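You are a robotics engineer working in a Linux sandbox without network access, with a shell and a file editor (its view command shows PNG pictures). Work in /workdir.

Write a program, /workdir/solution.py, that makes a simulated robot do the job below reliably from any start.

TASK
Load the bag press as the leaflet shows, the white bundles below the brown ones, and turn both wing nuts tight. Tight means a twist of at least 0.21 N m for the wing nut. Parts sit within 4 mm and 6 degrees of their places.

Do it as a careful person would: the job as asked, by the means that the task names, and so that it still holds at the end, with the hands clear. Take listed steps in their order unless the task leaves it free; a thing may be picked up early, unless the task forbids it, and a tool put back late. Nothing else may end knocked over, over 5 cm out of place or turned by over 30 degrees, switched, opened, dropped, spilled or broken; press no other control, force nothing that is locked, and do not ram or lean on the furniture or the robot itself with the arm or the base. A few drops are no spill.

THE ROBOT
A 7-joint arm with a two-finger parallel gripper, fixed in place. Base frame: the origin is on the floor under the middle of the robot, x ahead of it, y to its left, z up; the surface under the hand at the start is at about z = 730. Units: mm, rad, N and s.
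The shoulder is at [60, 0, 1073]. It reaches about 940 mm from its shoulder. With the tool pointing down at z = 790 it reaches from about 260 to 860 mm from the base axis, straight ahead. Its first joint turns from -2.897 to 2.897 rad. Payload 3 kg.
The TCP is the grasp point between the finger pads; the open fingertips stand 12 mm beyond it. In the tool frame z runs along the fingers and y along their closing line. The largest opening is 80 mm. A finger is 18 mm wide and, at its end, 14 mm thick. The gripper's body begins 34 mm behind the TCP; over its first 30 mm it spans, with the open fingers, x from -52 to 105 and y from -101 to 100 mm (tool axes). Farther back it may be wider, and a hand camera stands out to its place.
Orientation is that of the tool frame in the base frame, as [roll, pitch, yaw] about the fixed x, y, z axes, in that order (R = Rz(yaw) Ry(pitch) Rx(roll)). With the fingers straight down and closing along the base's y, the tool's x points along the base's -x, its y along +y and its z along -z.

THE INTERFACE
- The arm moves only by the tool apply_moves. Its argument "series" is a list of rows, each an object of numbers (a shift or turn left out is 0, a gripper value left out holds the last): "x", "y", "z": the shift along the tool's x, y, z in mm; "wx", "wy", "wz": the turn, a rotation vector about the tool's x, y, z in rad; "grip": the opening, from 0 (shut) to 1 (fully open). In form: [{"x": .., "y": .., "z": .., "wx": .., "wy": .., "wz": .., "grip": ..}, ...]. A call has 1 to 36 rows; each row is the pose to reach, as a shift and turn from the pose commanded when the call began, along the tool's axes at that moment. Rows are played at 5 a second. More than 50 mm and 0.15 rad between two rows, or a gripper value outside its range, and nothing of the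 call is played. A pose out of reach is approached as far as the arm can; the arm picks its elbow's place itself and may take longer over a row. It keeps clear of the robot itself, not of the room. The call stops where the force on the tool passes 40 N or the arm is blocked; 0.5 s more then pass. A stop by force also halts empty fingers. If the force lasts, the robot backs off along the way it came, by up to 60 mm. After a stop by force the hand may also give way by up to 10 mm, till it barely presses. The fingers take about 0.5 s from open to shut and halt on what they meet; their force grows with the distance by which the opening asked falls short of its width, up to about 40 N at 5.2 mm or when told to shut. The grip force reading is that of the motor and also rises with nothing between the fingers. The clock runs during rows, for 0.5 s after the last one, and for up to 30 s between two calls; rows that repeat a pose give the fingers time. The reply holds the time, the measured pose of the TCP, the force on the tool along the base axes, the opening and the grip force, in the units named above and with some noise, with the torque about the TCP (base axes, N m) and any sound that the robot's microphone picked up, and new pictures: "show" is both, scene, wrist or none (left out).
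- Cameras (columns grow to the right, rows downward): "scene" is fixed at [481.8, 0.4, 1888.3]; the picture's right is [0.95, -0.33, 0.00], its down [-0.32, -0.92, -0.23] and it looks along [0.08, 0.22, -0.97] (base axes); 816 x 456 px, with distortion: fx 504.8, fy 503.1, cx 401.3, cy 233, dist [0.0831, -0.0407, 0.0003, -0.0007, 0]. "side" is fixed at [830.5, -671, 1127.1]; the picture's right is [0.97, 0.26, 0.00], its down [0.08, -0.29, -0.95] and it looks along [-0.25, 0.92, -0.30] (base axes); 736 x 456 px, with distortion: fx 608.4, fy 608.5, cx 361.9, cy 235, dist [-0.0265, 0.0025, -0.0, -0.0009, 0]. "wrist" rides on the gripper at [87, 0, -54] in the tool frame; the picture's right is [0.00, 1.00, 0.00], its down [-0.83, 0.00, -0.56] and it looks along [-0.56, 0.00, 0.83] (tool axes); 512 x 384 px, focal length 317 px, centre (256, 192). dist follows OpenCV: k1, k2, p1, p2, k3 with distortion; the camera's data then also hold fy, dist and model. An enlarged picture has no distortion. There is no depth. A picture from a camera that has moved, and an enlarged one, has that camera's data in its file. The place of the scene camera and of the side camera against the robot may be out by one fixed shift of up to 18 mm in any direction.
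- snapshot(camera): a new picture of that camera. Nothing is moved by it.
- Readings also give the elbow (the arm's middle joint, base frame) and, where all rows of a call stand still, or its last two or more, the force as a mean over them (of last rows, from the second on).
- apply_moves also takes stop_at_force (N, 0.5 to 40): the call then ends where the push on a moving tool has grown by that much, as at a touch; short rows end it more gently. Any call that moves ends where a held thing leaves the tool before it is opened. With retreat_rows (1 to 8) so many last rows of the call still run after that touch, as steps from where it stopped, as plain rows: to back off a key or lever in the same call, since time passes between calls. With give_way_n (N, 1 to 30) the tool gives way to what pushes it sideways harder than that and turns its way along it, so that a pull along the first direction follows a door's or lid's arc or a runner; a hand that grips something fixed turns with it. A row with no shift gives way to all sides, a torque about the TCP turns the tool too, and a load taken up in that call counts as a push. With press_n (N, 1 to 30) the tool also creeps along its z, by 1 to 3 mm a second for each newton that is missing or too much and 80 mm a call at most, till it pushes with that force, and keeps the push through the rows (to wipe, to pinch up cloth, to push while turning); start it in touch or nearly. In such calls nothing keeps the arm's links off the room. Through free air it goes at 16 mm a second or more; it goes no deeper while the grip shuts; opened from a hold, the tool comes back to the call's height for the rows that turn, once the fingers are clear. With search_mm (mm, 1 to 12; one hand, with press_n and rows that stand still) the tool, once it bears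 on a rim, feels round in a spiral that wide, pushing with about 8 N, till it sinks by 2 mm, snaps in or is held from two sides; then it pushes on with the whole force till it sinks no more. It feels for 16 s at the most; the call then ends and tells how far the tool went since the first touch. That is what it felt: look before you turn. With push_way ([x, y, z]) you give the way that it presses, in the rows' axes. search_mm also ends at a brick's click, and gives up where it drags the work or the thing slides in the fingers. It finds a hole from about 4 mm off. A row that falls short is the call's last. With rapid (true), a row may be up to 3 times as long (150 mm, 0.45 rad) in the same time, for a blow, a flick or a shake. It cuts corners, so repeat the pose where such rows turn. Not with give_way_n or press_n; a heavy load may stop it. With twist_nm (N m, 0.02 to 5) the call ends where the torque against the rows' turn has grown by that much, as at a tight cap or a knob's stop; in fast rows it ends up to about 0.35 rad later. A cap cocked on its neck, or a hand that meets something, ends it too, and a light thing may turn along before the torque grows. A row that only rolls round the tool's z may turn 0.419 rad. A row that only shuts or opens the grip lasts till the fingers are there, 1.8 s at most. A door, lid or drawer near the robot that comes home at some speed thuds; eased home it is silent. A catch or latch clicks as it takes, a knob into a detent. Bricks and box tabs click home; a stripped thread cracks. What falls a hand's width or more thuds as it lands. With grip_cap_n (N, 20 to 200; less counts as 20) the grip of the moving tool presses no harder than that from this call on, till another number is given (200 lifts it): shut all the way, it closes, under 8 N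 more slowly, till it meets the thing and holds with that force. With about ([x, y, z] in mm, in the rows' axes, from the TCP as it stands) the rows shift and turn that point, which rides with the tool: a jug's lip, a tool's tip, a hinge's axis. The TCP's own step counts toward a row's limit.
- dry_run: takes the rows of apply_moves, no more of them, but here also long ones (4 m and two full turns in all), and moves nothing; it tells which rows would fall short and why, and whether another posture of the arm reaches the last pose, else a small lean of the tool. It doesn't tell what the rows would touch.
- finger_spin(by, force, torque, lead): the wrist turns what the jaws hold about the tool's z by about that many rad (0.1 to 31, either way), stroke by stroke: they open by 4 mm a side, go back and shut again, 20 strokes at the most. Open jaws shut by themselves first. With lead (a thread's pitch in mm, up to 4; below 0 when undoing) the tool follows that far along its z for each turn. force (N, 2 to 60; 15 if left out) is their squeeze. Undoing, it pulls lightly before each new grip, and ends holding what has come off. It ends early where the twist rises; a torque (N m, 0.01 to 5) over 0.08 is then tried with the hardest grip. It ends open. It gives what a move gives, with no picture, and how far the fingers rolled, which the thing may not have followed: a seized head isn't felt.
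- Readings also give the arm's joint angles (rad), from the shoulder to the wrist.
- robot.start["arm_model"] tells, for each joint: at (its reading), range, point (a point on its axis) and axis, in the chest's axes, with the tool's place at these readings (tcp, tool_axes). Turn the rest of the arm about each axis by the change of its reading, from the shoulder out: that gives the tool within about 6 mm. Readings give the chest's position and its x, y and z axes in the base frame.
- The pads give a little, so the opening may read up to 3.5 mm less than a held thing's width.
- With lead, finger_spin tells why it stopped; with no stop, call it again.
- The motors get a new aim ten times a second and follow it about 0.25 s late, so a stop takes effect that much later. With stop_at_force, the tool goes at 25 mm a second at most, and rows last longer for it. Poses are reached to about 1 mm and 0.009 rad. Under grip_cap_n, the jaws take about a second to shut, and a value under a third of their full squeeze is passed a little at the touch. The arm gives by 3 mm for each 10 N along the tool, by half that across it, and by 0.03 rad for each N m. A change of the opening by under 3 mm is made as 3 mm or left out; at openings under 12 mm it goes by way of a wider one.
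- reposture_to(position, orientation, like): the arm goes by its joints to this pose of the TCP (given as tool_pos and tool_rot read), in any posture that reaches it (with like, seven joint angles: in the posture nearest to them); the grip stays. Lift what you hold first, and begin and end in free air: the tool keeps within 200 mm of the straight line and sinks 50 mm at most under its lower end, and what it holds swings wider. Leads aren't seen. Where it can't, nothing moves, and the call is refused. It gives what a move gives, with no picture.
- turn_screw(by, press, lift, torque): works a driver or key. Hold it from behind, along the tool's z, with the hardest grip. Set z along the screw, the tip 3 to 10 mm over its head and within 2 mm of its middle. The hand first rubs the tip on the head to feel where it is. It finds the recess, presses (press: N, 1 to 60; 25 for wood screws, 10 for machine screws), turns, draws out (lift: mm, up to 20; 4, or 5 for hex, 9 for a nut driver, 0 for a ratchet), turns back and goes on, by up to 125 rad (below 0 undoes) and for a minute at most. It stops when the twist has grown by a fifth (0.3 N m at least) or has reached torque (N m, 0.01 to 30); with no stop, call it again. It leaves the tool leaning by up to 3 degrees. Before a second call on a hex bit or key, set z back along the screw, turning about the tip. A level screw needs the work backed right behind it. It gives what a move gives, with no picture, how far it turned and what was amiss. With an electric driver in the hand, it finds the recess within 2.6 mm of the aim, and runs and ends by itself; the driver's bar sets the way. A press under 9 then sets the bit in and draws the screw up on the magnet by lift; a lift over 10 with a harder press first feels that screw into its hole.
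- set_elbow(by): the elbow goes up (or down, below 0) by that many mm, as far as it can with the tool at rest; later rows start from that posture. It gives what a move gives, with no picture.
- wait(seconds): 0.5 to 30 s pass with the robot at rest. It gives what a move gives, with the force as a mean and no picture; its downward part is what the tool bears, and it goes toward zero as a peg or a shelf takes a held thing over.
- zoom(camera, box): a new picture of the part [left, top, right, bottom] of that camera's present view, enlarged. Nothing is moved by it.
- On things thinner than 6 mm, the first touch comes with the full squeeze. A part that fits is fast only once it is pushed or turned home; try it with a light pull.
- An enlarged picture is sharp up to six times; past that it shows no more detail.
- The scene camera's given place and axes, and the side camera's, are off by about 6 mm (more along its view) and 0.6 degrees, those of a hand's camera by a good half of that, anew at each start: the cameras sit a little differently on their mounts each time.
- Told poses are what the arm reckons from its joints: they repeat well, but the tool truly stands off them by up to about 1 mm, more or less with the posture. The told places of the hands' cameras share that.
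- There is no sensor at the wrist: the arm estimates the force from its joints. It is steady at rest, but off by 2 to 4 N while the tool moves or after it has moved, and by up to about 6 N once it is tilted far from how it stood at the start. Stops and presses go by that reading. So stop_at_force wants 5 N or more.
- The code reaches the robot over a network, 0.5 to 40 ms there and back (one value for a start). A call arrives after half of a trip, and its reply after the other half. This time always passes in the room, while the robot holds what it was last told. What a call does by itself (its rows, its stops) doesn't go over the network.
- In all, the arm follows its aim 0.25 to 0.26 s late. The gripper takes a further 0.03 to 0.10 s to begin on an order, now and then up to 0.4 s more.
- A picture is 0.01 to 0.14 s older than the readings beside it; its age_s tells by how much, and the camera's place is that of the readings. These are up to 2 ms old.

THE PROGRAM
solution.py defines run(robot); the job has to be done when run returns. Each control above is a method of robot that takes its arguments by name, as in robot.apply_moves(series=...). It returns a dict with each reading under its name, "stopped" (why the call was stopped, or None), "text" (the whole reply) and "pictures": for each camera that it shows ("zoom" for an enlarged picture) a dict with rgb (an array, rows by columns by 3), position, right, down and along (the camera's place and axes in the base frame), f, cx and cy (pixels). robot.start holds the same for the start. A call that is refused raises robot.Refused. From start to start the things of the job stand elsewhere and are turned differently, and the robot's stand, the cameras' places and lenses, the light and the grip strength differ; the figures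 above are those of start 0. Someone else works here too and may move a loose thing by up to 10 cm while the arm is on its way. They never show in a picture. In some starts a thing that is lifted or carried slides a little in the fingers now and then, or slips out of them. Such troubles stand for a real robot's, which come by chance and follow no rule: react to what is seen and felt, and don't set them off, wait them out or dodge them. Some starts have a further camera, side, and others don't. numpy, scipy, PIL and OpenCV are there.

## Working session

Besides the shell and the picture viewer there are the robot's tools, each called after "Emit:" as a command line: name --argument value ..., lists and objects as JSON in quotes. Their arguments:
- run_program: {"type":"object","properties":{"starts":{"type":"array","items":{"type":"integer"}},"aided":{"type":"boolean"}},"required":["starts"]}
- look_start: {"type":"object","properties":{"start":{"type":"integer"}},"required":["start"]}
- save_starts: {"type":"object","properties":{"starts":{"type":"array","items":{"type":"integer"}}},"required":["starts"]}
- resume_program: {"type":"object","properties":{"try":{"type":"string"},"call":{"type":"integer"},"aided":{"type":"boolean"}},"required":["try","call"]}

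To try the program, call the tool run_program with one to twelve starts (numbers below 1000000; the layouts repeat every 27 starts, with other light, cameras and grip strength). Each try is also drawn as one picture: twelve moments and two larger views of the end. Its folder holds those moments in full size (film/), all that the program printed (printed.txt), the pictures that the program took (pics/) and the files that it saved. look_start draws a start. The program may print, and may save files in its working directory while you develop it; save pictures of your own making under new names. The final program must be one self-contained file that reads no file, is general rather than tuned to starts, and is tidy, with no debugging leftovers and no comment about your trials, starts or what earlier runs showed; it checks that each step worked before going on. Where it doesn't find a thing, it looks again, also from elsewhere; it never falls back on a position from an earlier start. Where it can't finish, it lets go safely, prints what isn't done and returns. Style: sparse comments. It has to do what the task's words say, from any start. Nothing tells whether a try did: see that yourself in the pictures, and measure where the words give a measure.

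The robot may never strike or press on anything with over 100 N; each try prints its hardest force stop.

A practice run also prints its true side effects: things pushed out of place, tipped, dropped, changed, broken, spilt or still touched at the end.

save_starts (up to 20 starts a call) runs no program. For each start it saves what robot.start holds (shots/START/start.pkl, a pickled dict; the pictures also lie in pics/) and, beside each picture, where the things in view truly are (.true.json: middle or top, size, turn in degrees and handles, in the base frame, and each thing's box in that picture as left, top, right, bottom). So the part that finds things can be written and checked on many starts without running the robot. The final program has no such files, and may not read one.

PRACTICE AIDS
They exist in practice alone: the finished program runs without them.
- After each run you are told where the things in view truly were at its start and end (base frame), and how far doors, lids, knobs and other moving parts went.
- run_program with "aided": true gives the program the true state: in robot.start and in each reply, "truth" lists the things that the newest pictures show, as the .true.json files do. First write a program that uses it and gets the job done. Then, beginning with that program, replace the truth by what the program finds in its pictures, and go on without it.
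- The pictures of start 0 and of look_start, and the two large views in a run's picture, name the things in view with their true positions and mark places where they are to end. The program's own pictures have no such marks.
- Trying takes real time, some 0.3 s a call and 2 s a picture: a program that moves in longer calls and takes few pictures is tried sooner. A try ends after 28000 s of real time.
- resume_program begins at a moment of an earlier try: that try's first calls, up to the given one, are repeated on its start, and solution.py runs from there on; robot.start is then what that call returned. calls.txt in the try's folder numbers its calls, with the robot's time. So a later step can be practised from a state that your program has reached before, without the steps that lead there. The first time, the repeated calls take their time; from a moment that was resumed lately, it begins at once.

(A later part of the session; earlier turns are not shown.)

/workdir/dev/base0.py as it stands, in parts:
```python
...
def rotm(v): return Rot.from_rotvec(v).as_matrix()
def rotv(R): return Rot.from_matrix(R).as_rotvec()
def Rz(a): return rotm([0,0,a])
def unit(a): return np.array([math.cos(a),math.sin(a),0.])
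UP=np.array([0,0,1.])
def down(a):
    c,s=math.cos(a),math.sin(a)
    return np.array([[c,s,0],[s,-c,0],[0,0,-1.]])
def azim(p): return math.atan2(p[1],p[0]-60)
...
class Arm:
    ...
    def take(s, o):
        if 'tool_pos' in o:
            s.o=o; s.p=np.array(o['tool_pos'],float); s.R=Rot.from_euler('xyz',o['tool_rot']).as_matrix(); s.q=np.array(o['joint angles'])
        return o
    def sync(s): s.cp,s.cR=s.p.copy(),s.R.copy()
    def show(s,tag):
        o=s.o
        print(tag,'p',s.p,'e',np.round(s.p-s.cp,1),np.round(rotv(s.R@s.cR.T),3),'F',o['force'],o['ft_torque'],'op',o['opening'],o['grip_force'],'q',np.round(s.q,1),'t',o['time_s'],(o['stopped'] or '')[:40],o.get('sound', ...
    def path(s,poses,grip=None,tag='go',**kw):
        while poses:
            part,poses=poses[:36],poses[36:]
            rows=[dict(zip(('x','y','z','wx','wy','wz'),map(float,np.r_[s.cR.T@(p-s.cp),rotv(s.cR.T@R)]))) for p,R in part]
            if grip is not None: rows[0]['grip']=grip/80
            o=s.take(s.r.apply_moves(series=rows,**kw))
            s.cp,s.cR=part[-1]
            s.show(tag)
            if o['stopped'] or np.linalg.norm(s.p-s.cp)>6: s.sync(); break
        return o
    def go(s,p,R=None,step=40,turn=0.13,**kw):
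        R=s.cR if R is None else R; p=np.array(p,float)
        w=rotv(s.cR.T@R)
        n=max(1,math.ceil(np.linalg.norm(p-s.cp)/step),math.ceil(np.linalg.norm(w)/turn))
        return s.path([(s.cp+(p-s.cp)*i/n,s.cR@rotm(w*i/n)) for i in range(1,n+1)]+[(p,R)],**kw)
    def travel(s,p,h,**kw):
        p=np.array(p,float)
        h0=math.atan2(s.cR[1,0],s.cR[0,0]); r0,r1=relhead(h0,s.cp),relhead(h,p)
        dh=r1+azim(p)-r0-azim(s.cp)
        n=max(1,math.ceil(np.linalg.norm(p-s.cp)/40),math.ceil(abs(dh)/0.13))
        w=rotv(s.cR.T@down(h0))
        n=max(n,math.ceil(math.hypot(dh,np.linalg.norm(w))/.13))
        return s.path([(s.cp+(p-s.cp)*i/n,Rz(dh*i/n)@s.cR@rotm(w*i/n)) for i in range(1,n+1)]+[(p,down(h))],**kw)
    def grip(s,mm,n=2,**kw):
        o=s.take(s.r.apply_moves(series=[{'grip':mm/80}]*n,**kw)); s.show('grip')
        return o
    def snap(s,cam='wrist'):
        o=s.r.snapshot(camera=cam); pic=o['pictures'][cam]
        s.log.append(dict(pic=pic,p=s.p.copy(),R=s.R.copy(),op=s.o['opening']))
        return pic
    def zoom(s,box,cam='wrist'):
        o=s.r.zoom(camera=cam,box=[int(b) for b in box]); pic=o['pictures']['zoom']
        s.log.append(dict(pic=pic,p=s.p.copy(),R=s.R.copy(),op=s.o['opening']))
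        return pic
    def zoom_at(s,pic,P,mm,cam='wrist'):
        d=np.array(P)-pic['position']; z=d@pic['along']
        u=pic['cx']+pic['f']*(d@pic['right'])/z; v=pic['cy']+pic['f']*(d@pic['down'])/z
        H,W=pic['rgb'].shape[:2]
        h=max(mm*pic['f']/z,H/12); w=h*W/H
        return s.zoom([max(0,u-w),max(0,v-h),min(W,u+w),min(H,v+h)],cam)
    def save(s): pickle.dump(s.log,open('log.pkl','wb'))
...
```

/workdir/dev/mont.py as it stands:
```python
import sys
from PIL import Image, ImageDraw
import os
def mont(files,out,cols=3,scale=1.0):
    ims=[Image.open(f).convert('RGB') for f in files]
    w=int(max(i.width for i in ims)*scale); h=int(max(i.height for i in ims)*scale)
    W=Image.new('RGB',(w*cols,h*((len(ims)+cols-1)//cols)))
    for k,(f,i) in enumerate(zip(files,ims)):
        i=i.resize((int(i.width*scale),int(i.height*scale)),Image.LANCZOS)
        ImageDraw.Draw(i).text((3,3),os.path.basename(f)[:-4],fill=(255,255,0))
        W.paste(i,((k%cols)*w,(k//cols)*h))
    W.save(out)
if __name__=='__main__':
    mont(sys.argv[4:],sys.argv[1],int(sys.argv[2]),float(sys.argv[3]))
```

View /workdir/tmp/a.png

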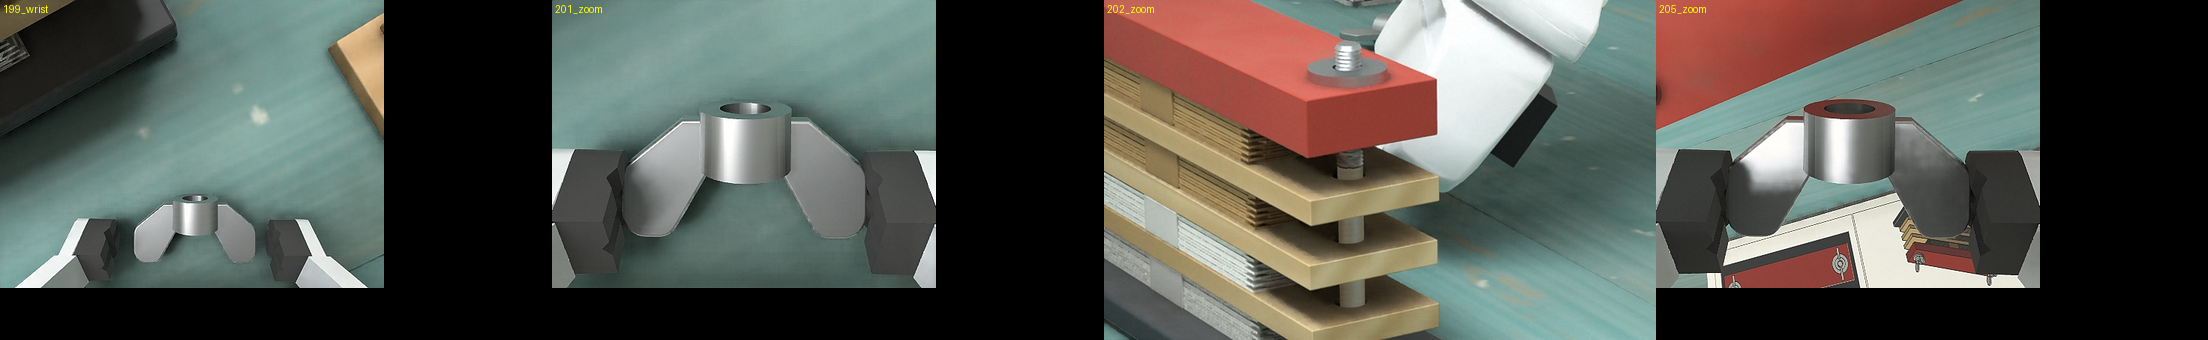

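```bash
cd /workdir; cat > dev/e8.py <<'EOF'
def run(robot):
    a=Arm(robot); S=a.snap('side')
    C=np.array([448,343,0.]); H=rad(-42)
    al=rad(35); h=H+rad(270)
    p=C+7.5*unit(h)+(860+19.5)*UP
    a.travel(C+950*UP,h)
    R2=down(h)@rotm([0,al-pi/2,0])
    a.go(p+50*UP,R2); a.go(p+8*UP); a.go(p-4*UP,step=1.5,stop_at_force=6)
    a.snap(); a.zoom_at(S,p,50,'side')
    a.grip(64); a.zoom_at(S,p,50,'side')
    a.go(a.cp-40*a.cR[:,2]); a.go(C+950*UP,down(h)); 
    a.go(C+920*UP-58*unit(h)); pic=a.snap(); a.zoom_at(pic,C+873*UP,25)
    a.go(C+920*UP); a.go(C+(860+19)*UP,step=10,stop_at_force=8); a.grip(0)
    a.go(C+910*UP); a.zoom([128,192,384,384])
    p=C-108*unit(H)
    a.go(p+910*UP); a.go(p+(872+19+4)*UP); a.zoom_at(S,p+875*UP,30,'side')
    a.save()
EOF
cat dev/base0.py dev/e8.py > solution.py
```

```text
(no output)
```

Emit:
resume_program --try "010_start0" --call 171

```text
start 0: the program ran to its end; ended at 253 s after 22 calls; force stops 0; side effects: bp nut0 is still touched; picture: runs/011_start0/film.png
truly, at the start (base frame, mm): press bed middle [448.0, 343.0, 801.0], turned -42.0 degrees; white bag bundle middle [210.0, 414.0, 738.0], turned -60.0 degrees; press board middle [599.0, 179.0, 735.0], turned 45.0 degrees; white bag bundle middle [403.0, 207.0, 738.0], turned 147.0 degrees; press board middle [676.0, 137.0, 735.0], turned 46.0 degrees; brown bag bundle middle [490.0, 693.0, 738.0], turned 166.0 degrees; press board middle [841.0, 8.0, 735.0], turned -173.0 degrees; brown bag bundle middle [121.0, 546.0, 738.0], turned 57.0 degrees; press beam middle [680.0, 422.0, 741.0], turned -56.0 degrees; washer middle [317.0, 605.0, 748.0], turned -40.0 degrees; washer middle [359.0, 570.0, 748.0], turned -40.0 degrees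; wing nut middle [454.0, 500.0, 739.0], turned 19.0 degrees; wing nut middle [375.0, 798.0, 739.0], turned 161.0 degrees; washer rest middle [301.0, 618.0, 738.0], turned -40.0 degrees
truly, at the end (base frame, mm): press bed middle [448.0, 343.0, 801.0], turned -42.0 degrees; white bag bundle middle [448.0, 343.0, 778.0], turned -42.0 degrees; press board middle [447.0, 344.0, 765.0], turned 138.0 degrees; white bag bundle middle [449.0, 343.0, 752.0], turned 138.0 degrees; press board middle [447.0, 344.0, 791.0], turned 138.0 degrees; brown bag bundle middle [448.0, 344.0, 830.0], turned 138.0 degrees; press board middle [448.0, 342.0, 817.0], turned 138.0 degrees; brown bag bundle middle [449.0, 342.0, 804.0], turned -42.0 degrees; press beam middle [448.0, 343.0, 849.0], turned -42.0 degrees; washer middle [528.0, 271.0, 862.0], turned -41.0 degrees; washer middle [366.0, 415.0, 862.0], turned -41.0 degrees; wing nut middle [367.0, 415.0, 888.0], turned -132.0 degrees; wing nut middle [375.0, 798.0, 739.0], turned 161.0 degrees; washer rest middle [301.0, 618.0, 738.0], turned -40.0 degrees
go p [448.2 343.2 950.3] e [0.2 0.2 0.3] [ 0.003 -0.002 -0.003] F [-2.1, 0.7, -0.7] [-0.04, -0.12, 0.01] op 49.0 40.2 q [ 1.8  0.2 -1.1  2.3  0.2  0.8 -0.3] t 232.6  
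go p [443.  337.  929.5] e [ 0.  -0.4  0. ] [ 0.001  0.001 -0.002] F [-2.7, 0.1, -1.2] [0.13, -0.43, -0.1] op 49.0 39.7 q [ 1.7  0.1 -0.9  2.5  2.8  0.4 -2.8] t 235.4  
go p [442.8 337.5 887.2] e [-0.2  0.1 -0.3] [ 0.002 -0.001 -0.002] F [-2.0, 1.1, 0.1] [-0.12, -0.15, -0.02] op 49.0 40.2 q [ 1.7  0.3 -0.9  2.5  2.8  0.5 -2.7] t 236.6  
go p [443.1 337.8 879.9] e [0.1 0.4 4.4] [ 0.002 -0.001 -0.001] F [-2.0, 0.8, 2.6] [-0.02, -0.17, -0.04] op 49.0 40.3 q [ 1.7  0.3 -0.9  2.5  2.8  0.5 -2.7] t 238.7 stopped in row 8: the force on the tool  
grip p [443.1 337.8 879.9] e [0. 0. 0.] [0. 0. 0.] F [-1.5, 0.9, 0.8] [-0.02, -0.12, -0.02] op 64.1 0.2 q [ 1.7  0.3 -0.9  2.5  2.8  0.5 -2.7] t 239.8  
go p [421.1 312.8 902.7] e [-0.  -0.6 -0.1] [-0.001 -0.001 -0.002] F [-2.1, -0.5, -0.2] [0.12, -0.19, -0.22] op 64.1 0.1 q [ 1.7  0.1 -1.   2.6  2.9  0.5 -2.9] t 240.9  
go p [447.6 342.8 949.9] e [-0.4 -0.2 -0.1] [-0.002 -0.005  0.002] F [-1.1, 1.8, -1.2] [-0.06, -0.13, -0.06] op 64.1 0.0 q [ 1.6  0.1 -0.8  2.3  0.1  0.8 -0.2] t 244.0  
go p [487.  386.  919.2] e [ 0.2 -0.1 -0.8] [-0.002 -0.005  0.002] F [-1.5, 1.0, -0.3] [0.01, -0.17, 0.09] op 64.1 0.1 q [ 1.4  0.4 -0.7  2.1  0.3  0.8 -0.3] t 245.1  
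go p [447.8 342.9 919.9] e [-0.2 -0.1 -0.1] [ 0.001 -0.007  0.002] F [-1.7, -0.4, -1.1] [0.05, -0.19, -0.07] op 64.1 0.0 q [ 1.5  0.2 -0.8  2.3  0.2  0.7 -0.3] t 246.2  
go p [447.9 343.1 878.9] e [-0.1  0.1 -0.1] [-0.    -0.006  0.002] F [-0.6, -0.2, 0.5] [0.03, -0.12, 0.05] op 64.1 0.1 q [ 1.5  0.3 -0.7  2.3  0.4  0.6 -0.4] t 248.6  
grip p [447.9 343.1 878.8] e [-0.1  0.1 -0.2] [-0.002 -0.007  0.002] F [-0.6, -0.2, 0.5] [0.03, -0.13, 0.05] op 49.0 39.6 q [ 1.5  0.3 -0.7  2.3  0.4  0.6 -0.4] t 249.7  
go p [448.4 342.6 910. ] e [ 0.4 -0.4  0. ] [-0.001 -0.007  0.002] F [-0.3, 1.1, -2.4] [-0.11, -0.14, 0.02] op 49.0 39.7 q [ 1.5  0.2 -0.8  2.3  0.2  0.7 -0.3] t 250.6  
go p [366.9 415.4 909.5] e [-0.8  0.1 -0.5] [-0.002 -0.003  0.002] F [-0.6, 0.7, -0.1] [-0.02, -0.11, 0.04] op 49.0 40.1 q [ 1.6  0.2 -0.7  2.3  0.2  0.7 -0.1] t 252.1  
go p [368.  414.8 893.9] e [ 0.3 -0.5 -1.1] [-0.002 -0.003  0.002] F [-1.2, 1.8, -0.9] [-0.17, -0.06, 0.2] op 49.0 40.2 q [ 1.7  0.3 -0.7  2.3  0.3  0.6 -0.1] t 252.9
```

```bash
cd /workdir; R=$(ls -d runs/* | tail -1); head -6 $R/printed.txt | cut -c1-200; tail -1 $R/calls.txt; python3 dev/mont.py tmp/a.png 4 0.65 $(ls $R/pics/*.png | tail -7)
```

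```text
go p [448.2 343.2 950.3] e [0.2 0.2 0.3] [ 0.003 -0.002 -0.003] F [-2.1, 0.7, -0.7] [-0.04, -0.12, 0.01] op 49.0 40.2 q [ 1.8  0.2 -1.1  2.3  0.2  0.8 -0.3] t 232.6  
go p [443.  337.  929.5] e [ 0.  -0.4  0. ] [ 0.001  0.001 -0.002] F [-2.7, 0.1, -1.2] [0.13, -0.43, -0.1] op 49.0 39.7 q [ 1.7  0.1 -0.9  2.5  2.8  0.4 -2.8] t 235.4  
go p [442.8 337.5 887.2] e [-0.2  0.1 -0.3] [ 0.002 -0.001 -0.002] F [-2.0, 1.1, 0.1] [-0.12, -0.15, -0.02] op 49.0 40.2 q [ 1.7  0.3 -0.9  2.5  2.8  0.5 -2.7] t 236.6  
go p [443.1 337.8 879.9] e [0.1 0.4 4.4] [ 0.002 -0.001 -0.001] F [-2.0, 0.8, 2.6] [-0.02, -0.17, -0.04] op 49.0 40.3 q [ 1.7  0.3 -0.9  2.5  2.8  0.5 -2.7] t 238.7 stopped in row 8: the force on the 
grip p [443.1 337.8 879.9] e [0. 0. 0.] [0. 0. 0.] F [-1.5, 0.9, 0.8] [-0.02, -0.12, -0.02] op 64.1 0.2 q [ 1.7  0.3 -0.9  2.5  2.8  0.5 -2.7] t 239.8  
go p [421.1 312.8 902.7] e [-0.  -0.6 -0.1] [-0.001 -0.001 -0.002] F [-2.1, -0.5, -0.2] [0.12, -0.19, -0.22] op 64.1 0.1 q [ 1.7  0.1 -1.   2.6  2.9  0.5 -2.9] t 240.9  
193 253.0 s zoom
```

View /workdir/tmp/a.png

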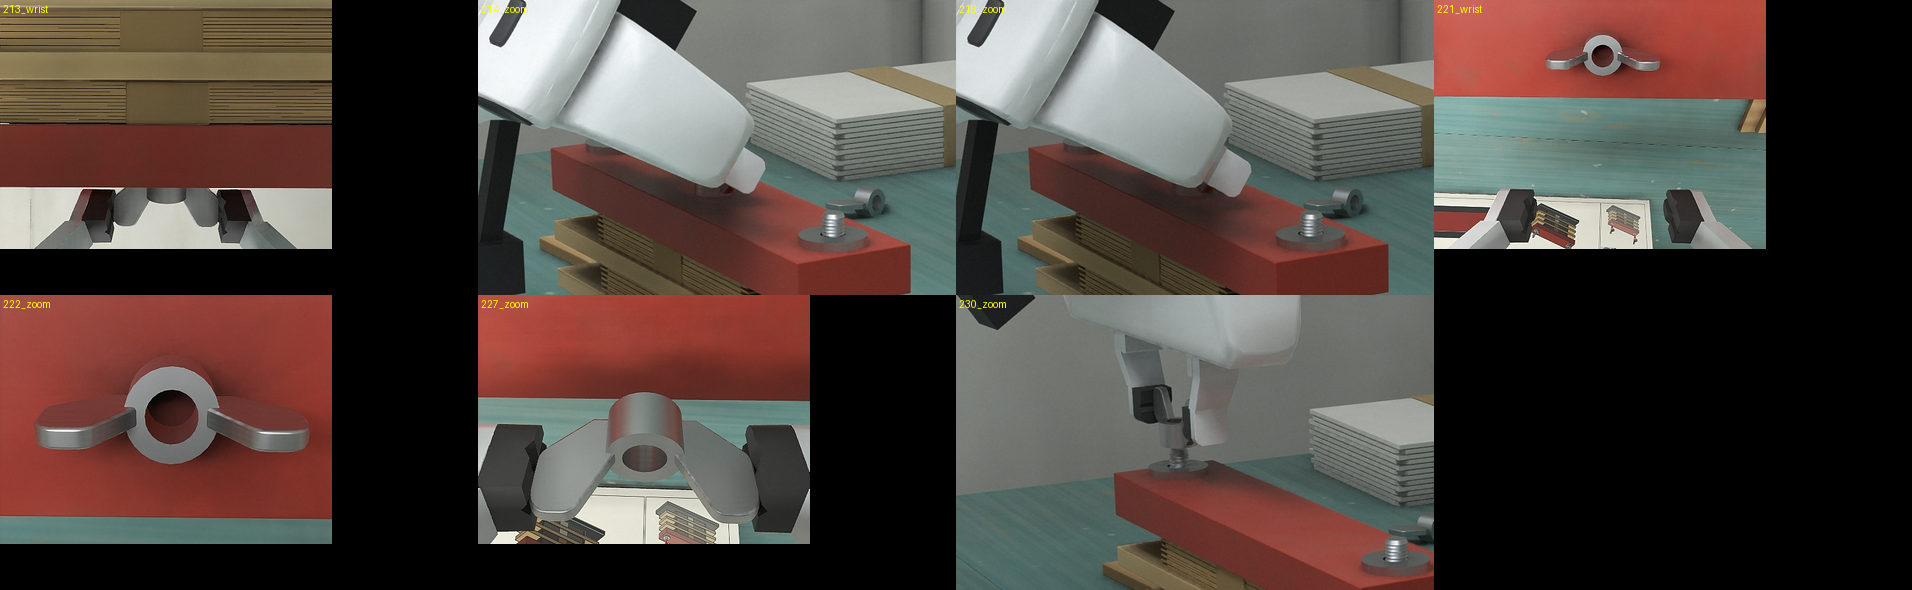

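```bash
cd /workdir; cat >> dev/base0.py <<'EOF'
    def roll(s,ang,dz=0,step=0.4,**kw):
        n=max(1,math.ceil(abs(ang)/step))
        rows=[dict(wz=ang*i/n,z=dz*i/n) for i in range(1,n+1)]
        o=s.take(s.r.apply_moves(series=rows,**kw))
        s.cp=s.cp+s.cR[:,2]*dz; s.cR=s.cR@rotm([0,0,ang])
        s.show('roll')
        if o['stopped'] or 'press_n' in kw: s.sync()
        return o
EOF
cat > dev/e9.py <<'EOF'
def run(robot):
    a=Arm(robot); S=a.snap('side')
    C=np.array([448,343,0.]); H=rad(-42)
    p=C-108*unit(H)
    a.roll(-3.0)
    h=math.atan2(a.cR[1,0],a.cR[0,0])
    a.go(p+894*UP,down(h))
    o=a.go(p+884*UP,step=1,stop_at_force=6); print(o['text'][:300])
    a.zoom_at(S,p+875*UP,20,'side')
    o=a.roll(0.01,press_n=6); print(o['text'][:300])
    for i in range(4):
        o=a.roll(pi/3,step=.2,press_n=6,twist_nm=0.3); 
    print(o['text'])
    a.zoom_at(S,p+875*UP,20,'side')
    a.grip(62);a.zoom_at(S,p+875*UP,20,'side')
    a.roll(-pi); a.zoom([128,192,384,384])
    a.save()
EOF
cat dev/base0.py dev/e9.py > solution.py
```

```text
(no output)
```

Emit:
resume_program --try "011_start0" --call 193

```text
start 0: the program ran to its end; ended at 270 s after 15 calls; force stops 0; side effects: none; picture: runs/012_start0/film.png
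truly, at the start (base frame, mm): press bed middle [448.0, 343.0, 801.0], turned -42.0 degrees; white bag bundle middle [210.0, 414.0, 738.0], turned -60.0 degrees; press board middle [599.0, 179.0, 735.0], turned 45.0 degrees; white bag bundle middle [403.0, 207.0, 738.0], turned 147.0 degrees; press board middle [676.0, 137.0, 735.0], turned 46.0 degrees; brown bag bundle middle [490.0, 693.0, 738.0], turned 166.0 degrees; press board middle [841.0, 8.0, 735.0], turned -173.0 degrees; brown bag bundle middle [121.0, 546.0, 738.0], turned 57.0 degrees; press beam middle [680.0, 422.0, 741.0], turned -56.0 degrees; washer middle [317.0, 605.0, 748.0], turned -40.0 degrees; washer middle [359.0, 570.0, 748.0], turned -40.0 degrees; wing nut middle [454.0, 500.0, 739.0], turned 19.0 degrees; wing nut middle [375.0, 798.0, 739.0], turned 161.0 degrees; washer rest middle [301.0, 618.0, 738.0], turned -40.0 degrees
truly, at the end (base frame, mm): press bed middle [448.0, 343.0, 801.0], turned -41.0 degrees; white bag bundle middle [447.0, 343.0, 778.0], turned -42.0 degrees; press board middle [447.0, 344.0, 765.0], turned 138.0 degrees; white bag bundle middle [449.0, 343.0, 752.0], turned 138.0 degrees; press board middle [447.0, 344.0, 791.0], turned 138.0 degrees; brown bag bundle middle [447.0, 344.0, 830.0], turned 138.0 degrees; press board middle [448.0, 342.0, 817.0], turned 138.0 degrees; brown bag bundle middle [449.0, 342.0, 804.0], turned -42.0 degrees; press beam middle [447.0, 343.0, 849.0], turned -42.0 degrees; washer middle [528.0, 271.0, 862.0], turned -41.0 degrees; washer middle [366.0, 415.0, 862.0], turned -41.0 degrees; wing nut middle [367.0, 415.0, 881.0], turned 159.0 degrees; wing nut middle [375.0, 798.0, 739.0], turned 161.0 degrees; washer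 rest middle [301.0, 618.0, 738.0], turned -40.0 degrees; leaflet middle [798.0, 548.0, 863.0], turned -44.0 degrees
, 0.3] [-0.1, -0.11, 0.1] op 49.0 40.6 q [ 1.2  0.2 -0.3  2.3  0.1  0.6 -3. ] t 256.0  
go p [367.3 414.8 888. ] e [-0.4 -0.5  4. ] [ 0.002 -0.005 -0.   ] F [-1.8, 1.0, 0.2] [-0.13, -0.21, 0.17] op 49.0 40.0 q [ 1.2  0.2 -0.3  2.3  0.1  0.6 -3. ] t 258.0 stopped in row 8: the force on the tool  
time_s: 258.0
tool_pos: [367.3, 414.8, 888.0]
tool_rot: [3.14, -0.005, 0.698]
force: [-1.8, 1.0, 0.2]
ft_torque: [-0.13, -0.21, 0.17]
opening: 49.0
grip_force: 40.0
joint angles: [1.229, 0.209, -0.288, 2.346, 0.101, 0.595, -2.978]
elbow: [130.1, 127.0, 1366.0]
joints allow a turn about the tool's z 
roll p [367.3 414.8 888. ] e [0. 0. 0.] [0.001 0.001 0.002] F [-2.8, -0.9, 5.9] [-0.15, -0.19, 0.17] op 49.0 40.0 q [ 1.2  0.2 -0.3  2.3  0.1  0.6 -3. ] t 258.8  
time_s: 258.8
tool_pos: [367.3, 414.8, 888.0]
tool_rot: [-3.142, -0.005, 0.69]
force: [-2.8, -0.9, 5.9]
ft_torque: [-0.15, -0.19, 0.17]
opening: 49.0
grip_force: 40.0
joint angles: [1.229, 0.209, -0.29, 2.344, 0.103, 0.593, -2.971]
elbow: [130.1, 127.0, 1366.0]
joints allow a turn about the tool's z
roll p [367.3 414.9 887.8] e [ 0.   0.1 -0.2] [-0.003 -0.     0.001] F [-3.8, 0.8, 4.8] [-0.17, -0.16, 0.1] op 49.0 40.0 q [ 1.3  0.2 -0.4  2.3  0.1  0.6 -1.9] t 260.5  
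roll p [367.4 415.  887.5] e [ 0.1  0.1 -0.3] [-0.001  0.003 -0.004] F [-4.4, -0.6, 7.2] [-0.23, -0.22, -0.06] op 49.0 40.0 q [ 1.4  0.2 -0.5  2.3  0.2  0.6 -0.9] t 262.2  
roll p [367.5 414.9 887.3] e [ 0.1 -0.1 -0.2] [0.001 0.004 0.002] F [-3.0, 0.3, 3.3] [-0.26, -0.16, 0.1] op 49.0 40.1 q [ 1.5  0.2 -0.6  2.3  0.2  0.6  0.1] t 265.1  
roll p [367.6 414.8 887. ] e [ 0.1 -0.1 -0.3] [ 0.005 -0.     0.002] F [-3.6, 0.4, 6.0] [-0.2, -0.17, 0.21] op 49.0 39.6 q [ 1.6  0.3 -0.7  2.3  0.3  0.6  1.1] t 266.8  
time_s: 266.8
tool_pos: [367.6, 414.8, 887.0]
tool_rot: [3.138, -0.004, 2.786]
force: [-3.6, 0.4, 6.0]
ft_torque: [-0.2, -0.17, 0.21]
opening: 49.0
grip_force: 39.6
joint angles: [1.632, 0.265, -0.682, 2.335, 0.298, 0.616, 1.077]
elbow: [102.9, 148.0, 1360.8]
joints allow a turn about the tool's z of: [1.396, -4.887]
chest position: [-0.2, -0.0, 1072.9]
chest axes: [[1.0, 0.0, 0.0001], [0.0, 1.0, 0.0001], [-0.0001, -0.0001, 1.0]]
grip p [367.6 414.8 887.1] e [0.  0.  0.1] [0. 0. 0.] F [-1.7, 2.0, 1.4] [-0.15, -0.18, 0.2] op 62.2 0.1 q [ 1.6  0.3 -0.7  2.3  0.3  0.6  1.1] t 268.3  
roll p [367.3 415.  885.1] e [-0.3  0.2 -1.9] [-0.008 -0.006  0.004] F [-1.1, 1.1, -0.6] [-0.11, -0.16, 0.1] op 62.2 0.0 q [ 1.2  0.2 -0.3  2.3  0.1  0.6 -1.9] t 270.5
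```

```bash
cd /workdir; R=$(ls -d runs/* | tail -1); head -24 $R/printed.txt | grep -v "^tool\|^time\|^opening\|^grip_f\|^joint\|^elbow"| cut -c1-250; tail -1 $R/calls.txt; python3 dev/mont.py tmp/a.png 4 0.65 $(ls $R/pics/*.png | tail -4)
```

```text
roll p [367.4 414.6 894. ] e [-0.5 -0.4  0.1] [ 0.003 -0.001 -0.01 ] F [-1.0, 1.4, 1.5] [-0.17, -0.15, 0.08] op 49.0 40.5 q [ 1.2  0.2 -0.3  2.3  0.1  0.6 -3. ] t 255.1  
go p [367.5 414.6 893.9] e [-0.2 -0.7 -0.1] [ 0.001 -0.003 -0.   ] F [-0.6, 0.9, 0.3] [-0.1, -0.11, 0.1] op 49.0 40.6 q [ 1.2  0.2 -0.3  2.3  0.1  0.6 -3. ] t 256.0  
go p [367.3 414.8 888. ] e [-0.4 -0.5  4. ] [ 0.002 -0.005 -0.   ] F [-1.8, 1.0, 0.2] [-0.13, -0.21, 0.17] op 49.0 40.0 q [ 1.2  0.2 -0.3  2.3  0.1  0.6 -3. ] t 258.0 stopped in row 8: the force on the tool  
force: [-1.8, 1.0, 0.2]
ft_torque: [-0.13, -0.21, 0.17]
roll p [367.3 414.8 888. ] e [0. 0. 0.] [0.001 0.001 0.002] F [-2.8, -0.9, 5.9] [-0.15, -0.19, 0.17] op 49.0 40.0 q [ 1.2  0.2 -0.3  2.3  0.1  0.6 -3. ] t 258.8  
force: [-2.8, -0.9, 5.9]
ft_torque: [-0.15, -0.19, 0.17]
208 270.5 s zoom
```

View /workdir/tmp/a.png

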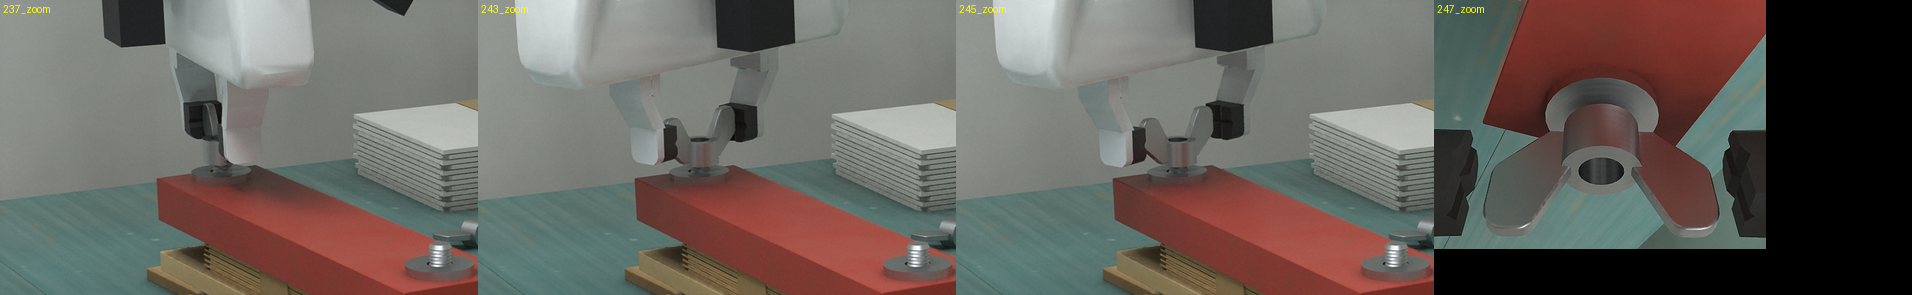

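```bash
cd /workdir; cat > dev/e10.py <<'EOF'
def run(robot):
    a=Arm(robot); S=a.snap('side')
    a.show=lambda tag:print(tag,a.p,a.o['force'],a.o['ft_torque'][2],a.o['opening'],a.q[6],a.o['time_s'],(a.o['stopped'] or '')[:150],a.o.get('sound',''))
    C=np.array([448,343,0.]); H=rad(-42)
    p=C-108*unit(H)
    for k in range(9):
        a.grip(0)
        for i in range(1 if k<3 else 6):
            ang=pi if k<3 else pi/6
            o=a.roll(ang,dz=ang*1.5/2/pi,step=.2,twist_nm=0.8)
            if o['stopped']: break
        if o['stopped']: break
        a.grip(62)
        a.roll(-pi)
    print(o['text'])
    a.zoom_at(S,p+875*UP,20,'side')
    a.save()
EOF
cat dev/base0.py dev/e10.py > solution.py
```

```text
(no output)
```

Emit:
resume_program --try "012_start0" --call 208

```text
start 0: the program ran to its end; ended at 363 s after 68 calls; force stops 0; side effects: none; picture: runs/013_start0/film.png
truly, at the start (base frame, mm): press bed middle [448.0, 343.0, 801.0], turned -42.0 degrees; white bag bundle middle [210.0, 414.0, 738.0], turned -60.0 degrees; press board middle [599.0, 179.0, 735.0], turned 45.0 degrees; white bag bundle middle [403.0, 207.0, 738.0], turned 147.0 degrees; press board middle [676.0, 137.0, 735.0], turned 46.0 degrees; brown bag bundle middle [490.0, 693.0, 738.0], turned 166.0 degrees; press board middle [841.0, 8.0, 735.0], turned -173.0 degrees; brown bag bundle middle [121.0, 546.0, 738.0], turned 57.0 degrees; press beam middle [680.0, 422.0, 741.0], turned -56.0 degrees; washer middle [317.0, 605.0, 748.0], turned -40.0 degrees; washer middle [359.0, 570.0, 748.0], turned -40.0 degrees; wing nut middle [454.0, 500.0, 739.0], turned 19.0 degrees; wing nut middle [375.0, 798.0, 739.0], turned 161.0 degrees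; washer rest middle [301.0, 618.0, 738.0], turned -40.0 degrees
truly, at the end (base frame, mm): press bed middle [448.0, 343.0, 801.0], turned -42.0 degrees; white bag bundle middle [448.0, 343.0, 777.0], turned -42.0 degrees; press board middle [447.0, 344.0, 764.0], turned 138.0 degrees; white bag bundle middle [449.0, 343.0, 752.0], turned 138.0 degrees; press board middle [447.0, 344.0, 790.0], turned 138.0 degrees; brown bag bundle middle [448.0, 343.0, 828.0], turned 138.0 degrees; press board middle [448.0, 342.0, 816.0], turned 138.0 degrees; brown bag bundle middle [449.0, 342.0, 803.0], turned -42.0 degrees; press beam middle [447.0, 342.0, 851.0], turned -42.0 degrees; washer middle [528.0, 272.0, 870.0], turned -42.0 degrees; washer middle [366.0, 415.0, 858.0], turned -42.0 degrees; wing nut middle [367.0, 415.0, 874.0], turned -24.0 degrees; wing nut middle [375.0, 798.0, 739.0], turned 161.0 degrees; washer rest middle [301.0, 618.0, 738.0], turned -40.0 degrees; leaflet middle [798.0, 548.0, 863.0], turned -44.0 degrees
414.9 880.5] [-1.2, 0.6, 1.4] 0.1 49.8 0.581 324.9  
roll [367.7 414.7 880.4] [-2.3, 0.7, -0.9] 0.09 49.8 1.08 326.0  
grip [367.8 414.7 880.4] [-2.0, 0.8, -1.1] 0.07 61.9 1.082 327.1  
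roll [366.9 415.  880.5] [-1.9, 2.6, -1.1] -0.09 61.9 -1.915 329.4  
grip [367.2 414.9 880.5] [-2.4, 2.4, -1.3] -0.08 49.8 -1.913 331.1  
roll [367.3 415.  880.4] [-0.8, 1.2, -0.8] -0.05 49.8 -1.398 332.2  
roll [367.6 415.1 880.4] [-2.7, 1.0, -1.0] -0.02 49.8 -0.904 333.3  
roll [367.8 415.1 880.3] [-1.0, 0.1, 1.3] 0.05 49.8 -0.396 334.5  
roll [367.9 415.  880.2] [-1.3, 2.5, -1.2] 0.04 49.8 0.11 335.6  
roll [367.9 414.9 880.1] [-2.2, 1.3, -0.4] 0.01 49.8 0.592 336.7  
roll [367.9 414.7 880. ] [-1.0, -0.1, -0.5] -0.02 49.8 1.089 337.8  
grip [367.9 414.7 879.9] [-1.0, 0.2, -0.8] -0.01 61.6 1.089 338.9  
roll [367.6 415.3 880. ] [-1.7, 1.6, -1.5] -0.08 61.6 -1.92 341.0  
grip [367.5 414.8 879.9] [-1.9, 1.8, -1.2] -0.03 49.8 -1.913 342.6  
roll [367.5 414.9 879.9] [-1.1, 3.2, -1.8] 0.06 49.8 -1.398 343.7  
roll [367.5 415.  879.8] [-2.1, 2.2, -0.7] 0.11 49.8 -0.909 344.8  
roll [367.6 415.  879.7] [-1.4, 2.8, 0.4] -0.01 49.8 -0.396 345.9  
roll [367.7 414.9 879.6] [-1.1, -0.1, -0.2] -0.02 49.8 0.089 347.1  
roll [367.7 414.9 879.5] [-0.4, 1.7, 1.2] -0.01 49.8 0.597 348.1  
roll [367.7 414.8 879.4] [-2.4, 1.4, 0.3] 0.04 49.8 1.08 349.3  
grip [367.7 414.8 879.4] [-2.1, 1.6, 0.2] 0.04 61.6 1.08 350.2  
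roll [367.9 415.3 879.5] [-2.4, 0.4, -0.2] 0.03 61.6 -1.913 352.3  
grip [367.9 414.9 879.6] [-2.3, 0.4, -0.9] 0.04 49.6 -1.906 353.4  
roll [367.8 414.8 879.5] [-2.5, 0.1, 0.1] -0.02 49.6 -1.396 354.5  
roll [367.7 414.7 879.4] [-2.8, 0.7, 0.7] 0.02 49.6 -0.906 355.6  
roll [367.6 414.7 879.1] [-2.9, 1.0, 0.7] 0.09 49.3 -0.401 356.7  
roll [367.5 414.8 879. ] [-3.0, 2.2, 0.7] 0.05 49.3 0.082 357.8  
roll [367.4 414.9 878.9] [-2.0, 1.2, -0.7] 0.07 49.3 0.59 358.9  
roll [367.4 415.  878.8] [-0.5, -0.1, -1.3] 0.04 49.3 1.086 360.0  
grip [367.4 415.  878.8] [-0.7, -0.2, -1.3] 0.03 62.4 1.086 361.1  
roll [367.5 415.2 879. ] [-0.5, 1.4, -0.6] -0.07 62.4 -1.897 363.2  
time_s: 360.0
tool_pos: [367.4, 415.0, 878.8]
tool_rot: [3.138, 0.0, 2.784]
force: [-0.5, -0.1, -1.3]
ft_torque: [-0.01, -0.07, 0.04]
opening: 49.3
grip_force: 39.7
joint angles: [1.576, 0.276, -0.625, 2.339, 0.291, 0.593, 1.086]
elbow: [106.8, 151.0, 1359.0]
joints allow a turn about the tool's z of: [1.396, -4.887]
chest position: [-0.1, 0.1, 1072.9]
chest axes: [[1.0, 0.0, 0.0], [0.0, 1.0, 0.0], [0.0, 0.0, 1.0]]
```

```bash
cd /workdir; cat > dev/e11.py <<'EOF'
def run(robot):
    a=Arm(robot); S=a.snap('side')
    a.go(a.cp+60*UP)
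    u=unit(rad(161)); c=np.array([375,798,0.])-6.5*u; az=azim(c)
    a.travel(c-120*unit(az)+930*UP,az,grip=0)
    R=down(az)@rotm([0,rad(35),0])
    a.go(c-30*unit(az)+830*UP,R); a.go(c+772*UP); a.snap()
    a.go(c+755*UP,step=2,stop_at_force=6)
    a.go(a.cp-1.5*UP); a.snap()
    a.go(a.cp-100*unit(az),step=5); a.snap(); a.zoom_at(S,a.cp,60,'side')
    a.go(a.cp+60*UP)
    a.go(a.cp+60*UP,down(az),grip=70); a.snap()
    a.save()
EOF
cat dev/base0.py dev/e11.py > solution.py
```

```text
(no output)
```

Emit:
resume_program --try "012_start0" --call 208

```text
start 0: the program ran to its end; ended at 288 s after 15 calls; force stops 0; side effects: none; picture: runs/014_start0/film.png
truly, at the start (base frame, mm): press bed middle [448.0, 343.0, 801.0], turned -42.0 degrees; white bag bundle middle [210.0, 414.0, 738.0], turned -60.0 degrees; press board middle [599.0, 179.0, 735.0], turned 45.0 degrees; white bag bundle middle [403.0, 207.0, 738.0], turned 147.0 degrees; press board middle [676.0, 137.0, 735.0], turned 46.0 degrees; brown bag bundle middle [490.0, 693.0, 738.0], turned 166.0 degrees; press board middle [841.0, 8.0, 735.0], turned -173.0 degrees; brown bag bundle middle [121.0, 546.0, 738.0], turned 57.0 degrees; press beam middle [680.0, 422.0, 741.0], turned -56.0 degrees; washer middle [317.0, 605.0, 748.0], turned -40.0 degrees; washer middle [359.0, 570.0, 748.0], turned -40.0 degrees; wing nut middle [454.0, 500.0, 739.0], turned 19.0 degrees; wing nut middle [375.0, 798.0, 739.0], turned 161.0 degrees; washer rest middle [301.0, 618.0, 738.0], turned -40.0 degrees
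truly, at the end (base frame, mm): press bed middle [448.0, 343.0, 801.0], turned -41.0 degrees; white bag bundle middle [447.0, 343.0, 778.0], turned -42.0 degrees; press board middle [447.0, 344.0, 765.0], turned 138.0 degrees; white bag bundle middle [449.0, 343.0, 752.0], turned 138.0 degrees; press board middle [447.0, 344.0, 791.0], turned 138.0 degrees; brown bag bundle middle [447.0, 344.0, 830.0], turned 138.0 degrees; press board middle [448.0, 342.0, 817.0], turned 138.0 degrees; brown bag bundle middle [449.0, 342.0, 804.0], turned -42.0 degrees; press beam middle [447.0, 343.0, 849.0], turned -42.0 degrees; washer middle [528.0, 271.0, 862.0], turned -41.0 degrees; washer middle [366.0, 415.0, 862.0], turned -41.0 degrees; wing nut middle [367.0, 415.0, 881.0], turned 159.0 degrees; wing nut middle [360.0, 763.0, 739.0], turned 163.0 degrees; washer rest middle [301.0, 618.0, 738.0], turned -40.0 degrees; banded white bag stack middle [354.0, 1004.0, 753.0], turned 45.0 degrees
go p [367.8 414.6 945.4] e [ 0.4 -0.5  0.4] [-0.    -0.    -0.008] F [-1.9, 1.8, 0.5] [-0.18, -0.22, 0.11] op 62.2 0.1 q [ 1.2  0.1 -0.3  2.3  0.   0.7 -1.9] t 271.6  
go p [337.9 684.1 931.2] e [ 1.7 -0.5  1.2] [ 0.004  0.005 -0.005] F [-1.8, 1.3, 0.0] [-0.1, -0.26, 0.02] op 0.0 28.7 q [ 1.2  0.7  0.   1.3 -0.   1.1 -3.1] t 274.7  
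go p [372.  768.2 831.4] e [2.1 0.1 1.4] [-0.001  0.003 -0.003] F [-2.3, 0.6, 1.5] [-0.1, -0.23, -0.13] op 0.0 29.0 q [ 1.2  1.   0.   1.4 -0.1  0.2 -3.1] t 276.4  
go p [383.6 795.6 772.8] e [ 2.5 -0.3  0.8] [ 0.001  0.003 -0.004] F [-2.0, 0.3, 0.2] [0.03, -0.31, -0.06] op 0.0 29.0 q [ 1.2  1.3  0.   1.  -0.1  0.2 -3.1] t 277.5  
go p [383.5 796.5 763.8] e [2.4 0.6 8.8] [ 0.003  0.002 -0.003] F [-2.6, -0.1, 0.7] [0.01, -0.24, -0.06] op 0.0 29.4 q [ 1.2  1.3  0.   1.  -0.1  0.2 -3.1] t 279.8 stopped in row 9: the force on the tool  
go p [383.5 796.4 763.7] e [ 0.  -0.1  1.4] [0. 0. 0.] F [-2.7, -0.4, 2.7] [0.01, -0.24, -0.06] op 0.0 29.5 q [ 1.2  1.3  0.   1.  -0.1  0.2 -3.1] t 280.7  
go p [345.  703.6 762.3] e [-1.1 -0.2  0. ] [ 0.001 -0.     0.   ] F [-1.8, -0.2, 1.0] [0.17, -0.11, -0.06] op 0.0 29.0 q [ 1.2  1.  -0.   1.6 -0.1 -0.1 -3. ] t 285.6  
go p [345.9 703.8 822.3] e [-0.2  0.   0. ] [-0.001  0.    -0.   ] F [-3.6, 0.8, 1.2] [-0.11, -0.23, -0.31] op 0.0 28.8 q [ 1.1  0.8  0.   1.7 -0.2 -0.  -3. ] t 286.8  
go p [345.5 703.8 882.1] e [-0.6  0.  -0.2] [-0.001 -0.003 -0.004] F [-1.9, 1.3, -0.7] [-0.24, -0.21, 0.11] op 70.3 0.0 q [ 1.1  0.9  0.1  1.2 -0.1  1.1 -3.1] t 288.5
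```

```bash
cd /workdir; R=$(ls -d runs/* | tail -1); tail -1 $R/calls.txt; python3 dev/mont.py tmp/a.png 5 0.55 $(ls $R/pics/*.png | tail -5)
```

```text
223 288.5 s snapshot
```

View /workdir/tmp/a.png

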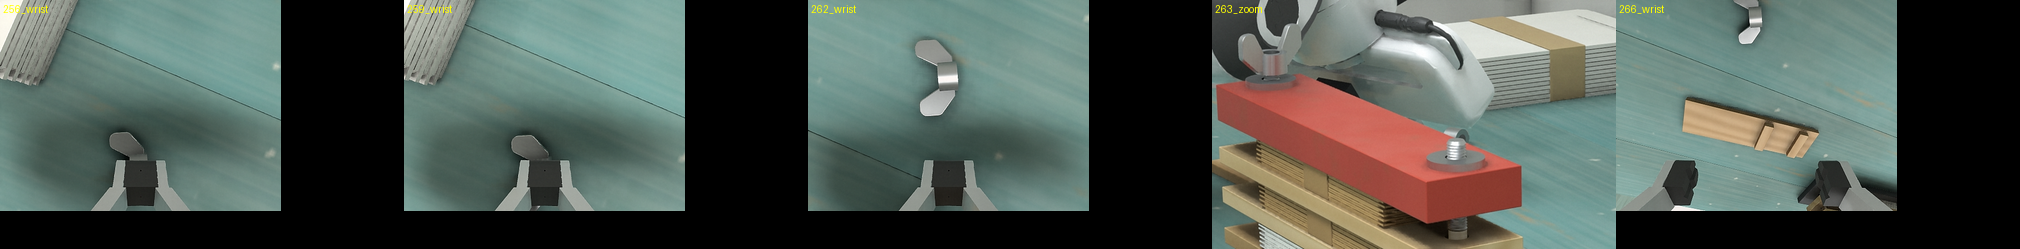

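```bash
cd /workdir; python3 - <<'EOF'
s=open('dev/base0.py').read()
s=s.replace("""            if o['stopped'] or np.linalg.norm(s.p-s.cp)>6: s.sync(); break
""","""            if o['stopped'] or np.linalg.norm(s.p-s.cp)>6: s.sync(); break
            if 'stop_at_force' not in kw:
                s.cp=s.cp+.4*(s.p-s.cp); s.cR=rotm(.4*rotv(s.R@s.cR.T))@s.cR
""")
open('dev/base0.py','w').write(s)
EOF
cat > dev/e12.py <<'EOF'
def run(robot):
    a=Arm(robot); S=a.snap('side')
    C=np.array([448,343,0.]); H=rad(-42)
    u=unit(rad(163)); c=np.array([360,763,0.]); az=azim(c)
    R=down(az)@rotm([0,rad(25),0])
    a.go(c+790*UP,R,grip=60); a.go(c+746.3*UP,stop_at_force=8); a.grip(0); a.snap()
    a.go(c+800*UP); a.go(c-80*unit(az)+900*UP)
    d=np.array([640,120,0.]); turn=rad(-163+190)
    a.travel(d+930*UP,az+turn)
    a.go(d+790*UP,Rz(turn)@R); a.go(d+752*UP); a.go(d+742*UP,step=2,stop_at_force=6); a.grip(60); a.go(d+800*UP)
    h=rad(10); a.travel(d-58*unit(h)+800*UP,h); pic=a.snap()
    a.save()
EOF
cat dev/base0.py dev/e12.py > solution.py
```

```text
(no output)
```

Emit:
resume_program --try "014_start0" --call 223

```text
start 0: the program ran to its end; ended at 322 s after 17 calls; force stops 0; side effects: none; picture: runs/015_start0/film.png
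truly, at the start (base frame, mm): press bed middle [448.0, 343.0, 801.0], turned -42.0 degrees; white bag bundle middle [210.0, 414.0, 738.0], turned -60.0 degrees; press board middle [599.0, 179.0, 735.0], turned 45.0 degrees; white bag bundle middle [403.0, 207.0, 738.0], turned 147.0 degrees; press board middle [676.0, 137.0, 735.0], turned 46.0 degrees; brown bag bundle middle [490.0, 693.0, 738.0], turned 166.0 degrees; press board middle [841.0, 8.0, 735.0], turned -173.0 degrees; brown bag bundle middle [121.0, 546.0, 738.0], turned 57.0 degrees; press beam middle [680.0, 422.0, 741.0], turned -56.0 degrees; washer middle [317.0, 605.0, 748.0], turned -40.0 degrees; washer middle [359.0, 570.0, 748.0], turned -40.0 degrees; wing nut middle [454.0, 500.0, 739.0], turned 19.0 degrees; wing nut middle [375.0, 798.0, 739.0], turned 161.0 degrees; washer rest middle [301.0, 618.0, 738.0], turned -40.0 degrees
truly, at the end (base frame, mm): press bed middle [448.0, 343.0, 801.0], turned -41.0 degrees; white bag bundle middle [447.0, 343.0, 778.0], turned -42.0 degrees; press board middle [447.0, 344.0, 765.0], turned 138.0 degrees; white bag bundle middle [449.0, 343.0, 752.0], turned 138.0 degrees; press board middle [447.0, 344.0, 791.0], turned 138.0 degrees; brown bag bundle middle [447.0, 344.0, 830.0], turned 138.0 degrees; press board middle [448.0, 342.0, 817.0], turned 138.0 degrees; brown bag bundle middle [449.0, 342.0, 804.0], turned -42.0 degrees; press beam middle [447.0, 343.0, 849.0], turned -42.0 degrees; washer middle [528.0, 271.0, 862.0], turned -41.0 degrees; washer middle [366.0, 415.0, 862.0], turned -41.0 degrees; wing nut middle [367.0, 415.0, 881.0], turned 159.0 degrees; wing nut middle [633.0, 124.0, 739.0], turned 176.0 degrees
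go p [359.5 762.9 790.9] e [-0.5 -0.1  0.9] [0.001 0.004 0.005] F [-2.3, 0.3, 0.2] [-0.03, -0.32, 0.03] op 60.2 0.1 q [ 1.1  1.1  0.1  1.2 -0.1  0.4 -3.1] t 290.0  
go p [359.3 762.6 746.1] e [-0.7 -0.4 -0.2] [0.003 0.002 0.003] F [-1.9, 1.5, 1.6] [-0.27, -0.26, 0.05] op 60.2 0.1 q [ 1.1  1.2  0.1  1.2 -0.1  0.3 -3.1] t 292.5  
grip p [359.5 762.5 746.2] e [-0.5 -0.5 -0.1] [0.001 0.003 0.003] F [-1.7, 1.5, 2.4] [-0.3, -0.25, 0.04] op 15.1 40.2 q [ 1.1  1.2  0.1  1.2 -0.1  0.3 -3.1] t 294.0  
go p [359.8 762.5 799.4] e [-0.2 -0.5 -0.6] [0.001 0.003 0.001] F [-3.4, -0.3, -1.1] [0.1, -0.38, -0.21] op 15.1 40.0 q [ 1.1  1.1  0.1  1.3 -0.1  0.4 -3.1] t 295.1  
go p [330.6 688.6 900.1] e [-0.1  0.1  0.1] [0.002 0.001 0.001] F [-2.6, 0.0, -0.3] [-0.04, -0.16, -0.18] op 15.1 39.4 q [ 1.1  0.6  0.1  1.8 -0.1  0.3 -3.1] t 296.6  
go p [577.4 233.1 923.7] e [-0.7 -0.6 -0.3] [ 0.001 -0.002  0.001] F [-2.6, 1.8, 0.0] [-0.21, -0.2, 0.1] op 15.1 39.7 q [ 1.4  0.6 -1.1  2.1  0.7  1.   0.3] t 304.3  
go p [639.3 119.8 930.2] e [-0.7 -0.2  0.2] [-0.  0. -0.] F [-1.4, 0.8, -0.7] [-0.09, -0.1, -0.03] op 15.1 39.5 q [ 1.3  0.8 -1.3  2.   0.9  1.1  1.1] t 306.8  
go p [640.1 119.9 789.8] e [ 0.1 -0.1 -0.2] [ 0.002 -0.    -0.001] F [-2.6, -0.9, 0.7] [0.12, -0.22, -0.02] op 15.1 39.7 q [ 0.9  0.9 -0.9  1.9  1.3  1.1  0.7] t 308.4  
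go p [639.5 120.  751.7] e [-0.5  0.  -0.3] [ 0.001 -0.     0.002] F [-3.6, -1.0, 0.4] [0.08, -0.3, 0.06] op 15.1 39.9 q [ 0.9  0.9 -0.8  1.9  1.4  1.1  0.7] t 309.3  
go p [639.4 120.2 746. ] e [-0.6  0.2  4. ] [ 0.001 -0.    -0.001] F [-4.4, 0.0, 0.4] [0.02, -0.41, 0.08] op 14.8 40.4 q [ 0.8  0.9 -0.8  1.9  1.4  1.1  0.7] t 310.9 stopped in row 6: the force on the tool  
grip p [639.4 120.3 746. ] e [0.  0.1 0. ] [-0.    -0.     0.002] F [-4.1, 0.3, 0.2] [0.01, -0.4, 0.08] op 59.9 0.0 q [ 0.8  0.9 -0.8  1.9  1.4  1.1  0.7] t 312.0  
go p [640.3 120.3 800. ] e [0.3 0.3 0. ] [-0.    -0.     0.002] F [-2.4, 0.1, 1.4] [-0.03, -0.27, -0.09] op 59.9 0.1 q [ 0.9  0.8 -0.8  1.9  1.3  1.1  0.7] t 313.1  
go p [585.3 110.  800.6] e [ 0.9 -0.2  0.6] [-0.002  0.005 -0.   ] F [-1.6, 1.1, 0.7] [-0.25, -0.07, -0.08] op 59.9 0.0 q [ 0.5  0.5 -0.2  2.3  0.2  0.4 -3.1] t 320.8  
go p [582.9 110.  799.3] e [ 0.   0.1 -0.7] [ 0.002 -0.004  0.002] F [-0.4, 0.7, -0.4] [-0.06, 0.08, 0.04] op 59.9 0.0 q [ 0.4  0.5 -0.2  2.3  0.2  0.4 -3.3] t 321.7
```

```bash
cd /workdir; R=$(ls -d runs/* | tail -1); tail -1 $R/calls.txt; python3 dev/mont.py tmp/a.png 2 0.6 $(ls $R/pics/*.png | tail -2)
```

```text
240 321.7 s snapshot
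```

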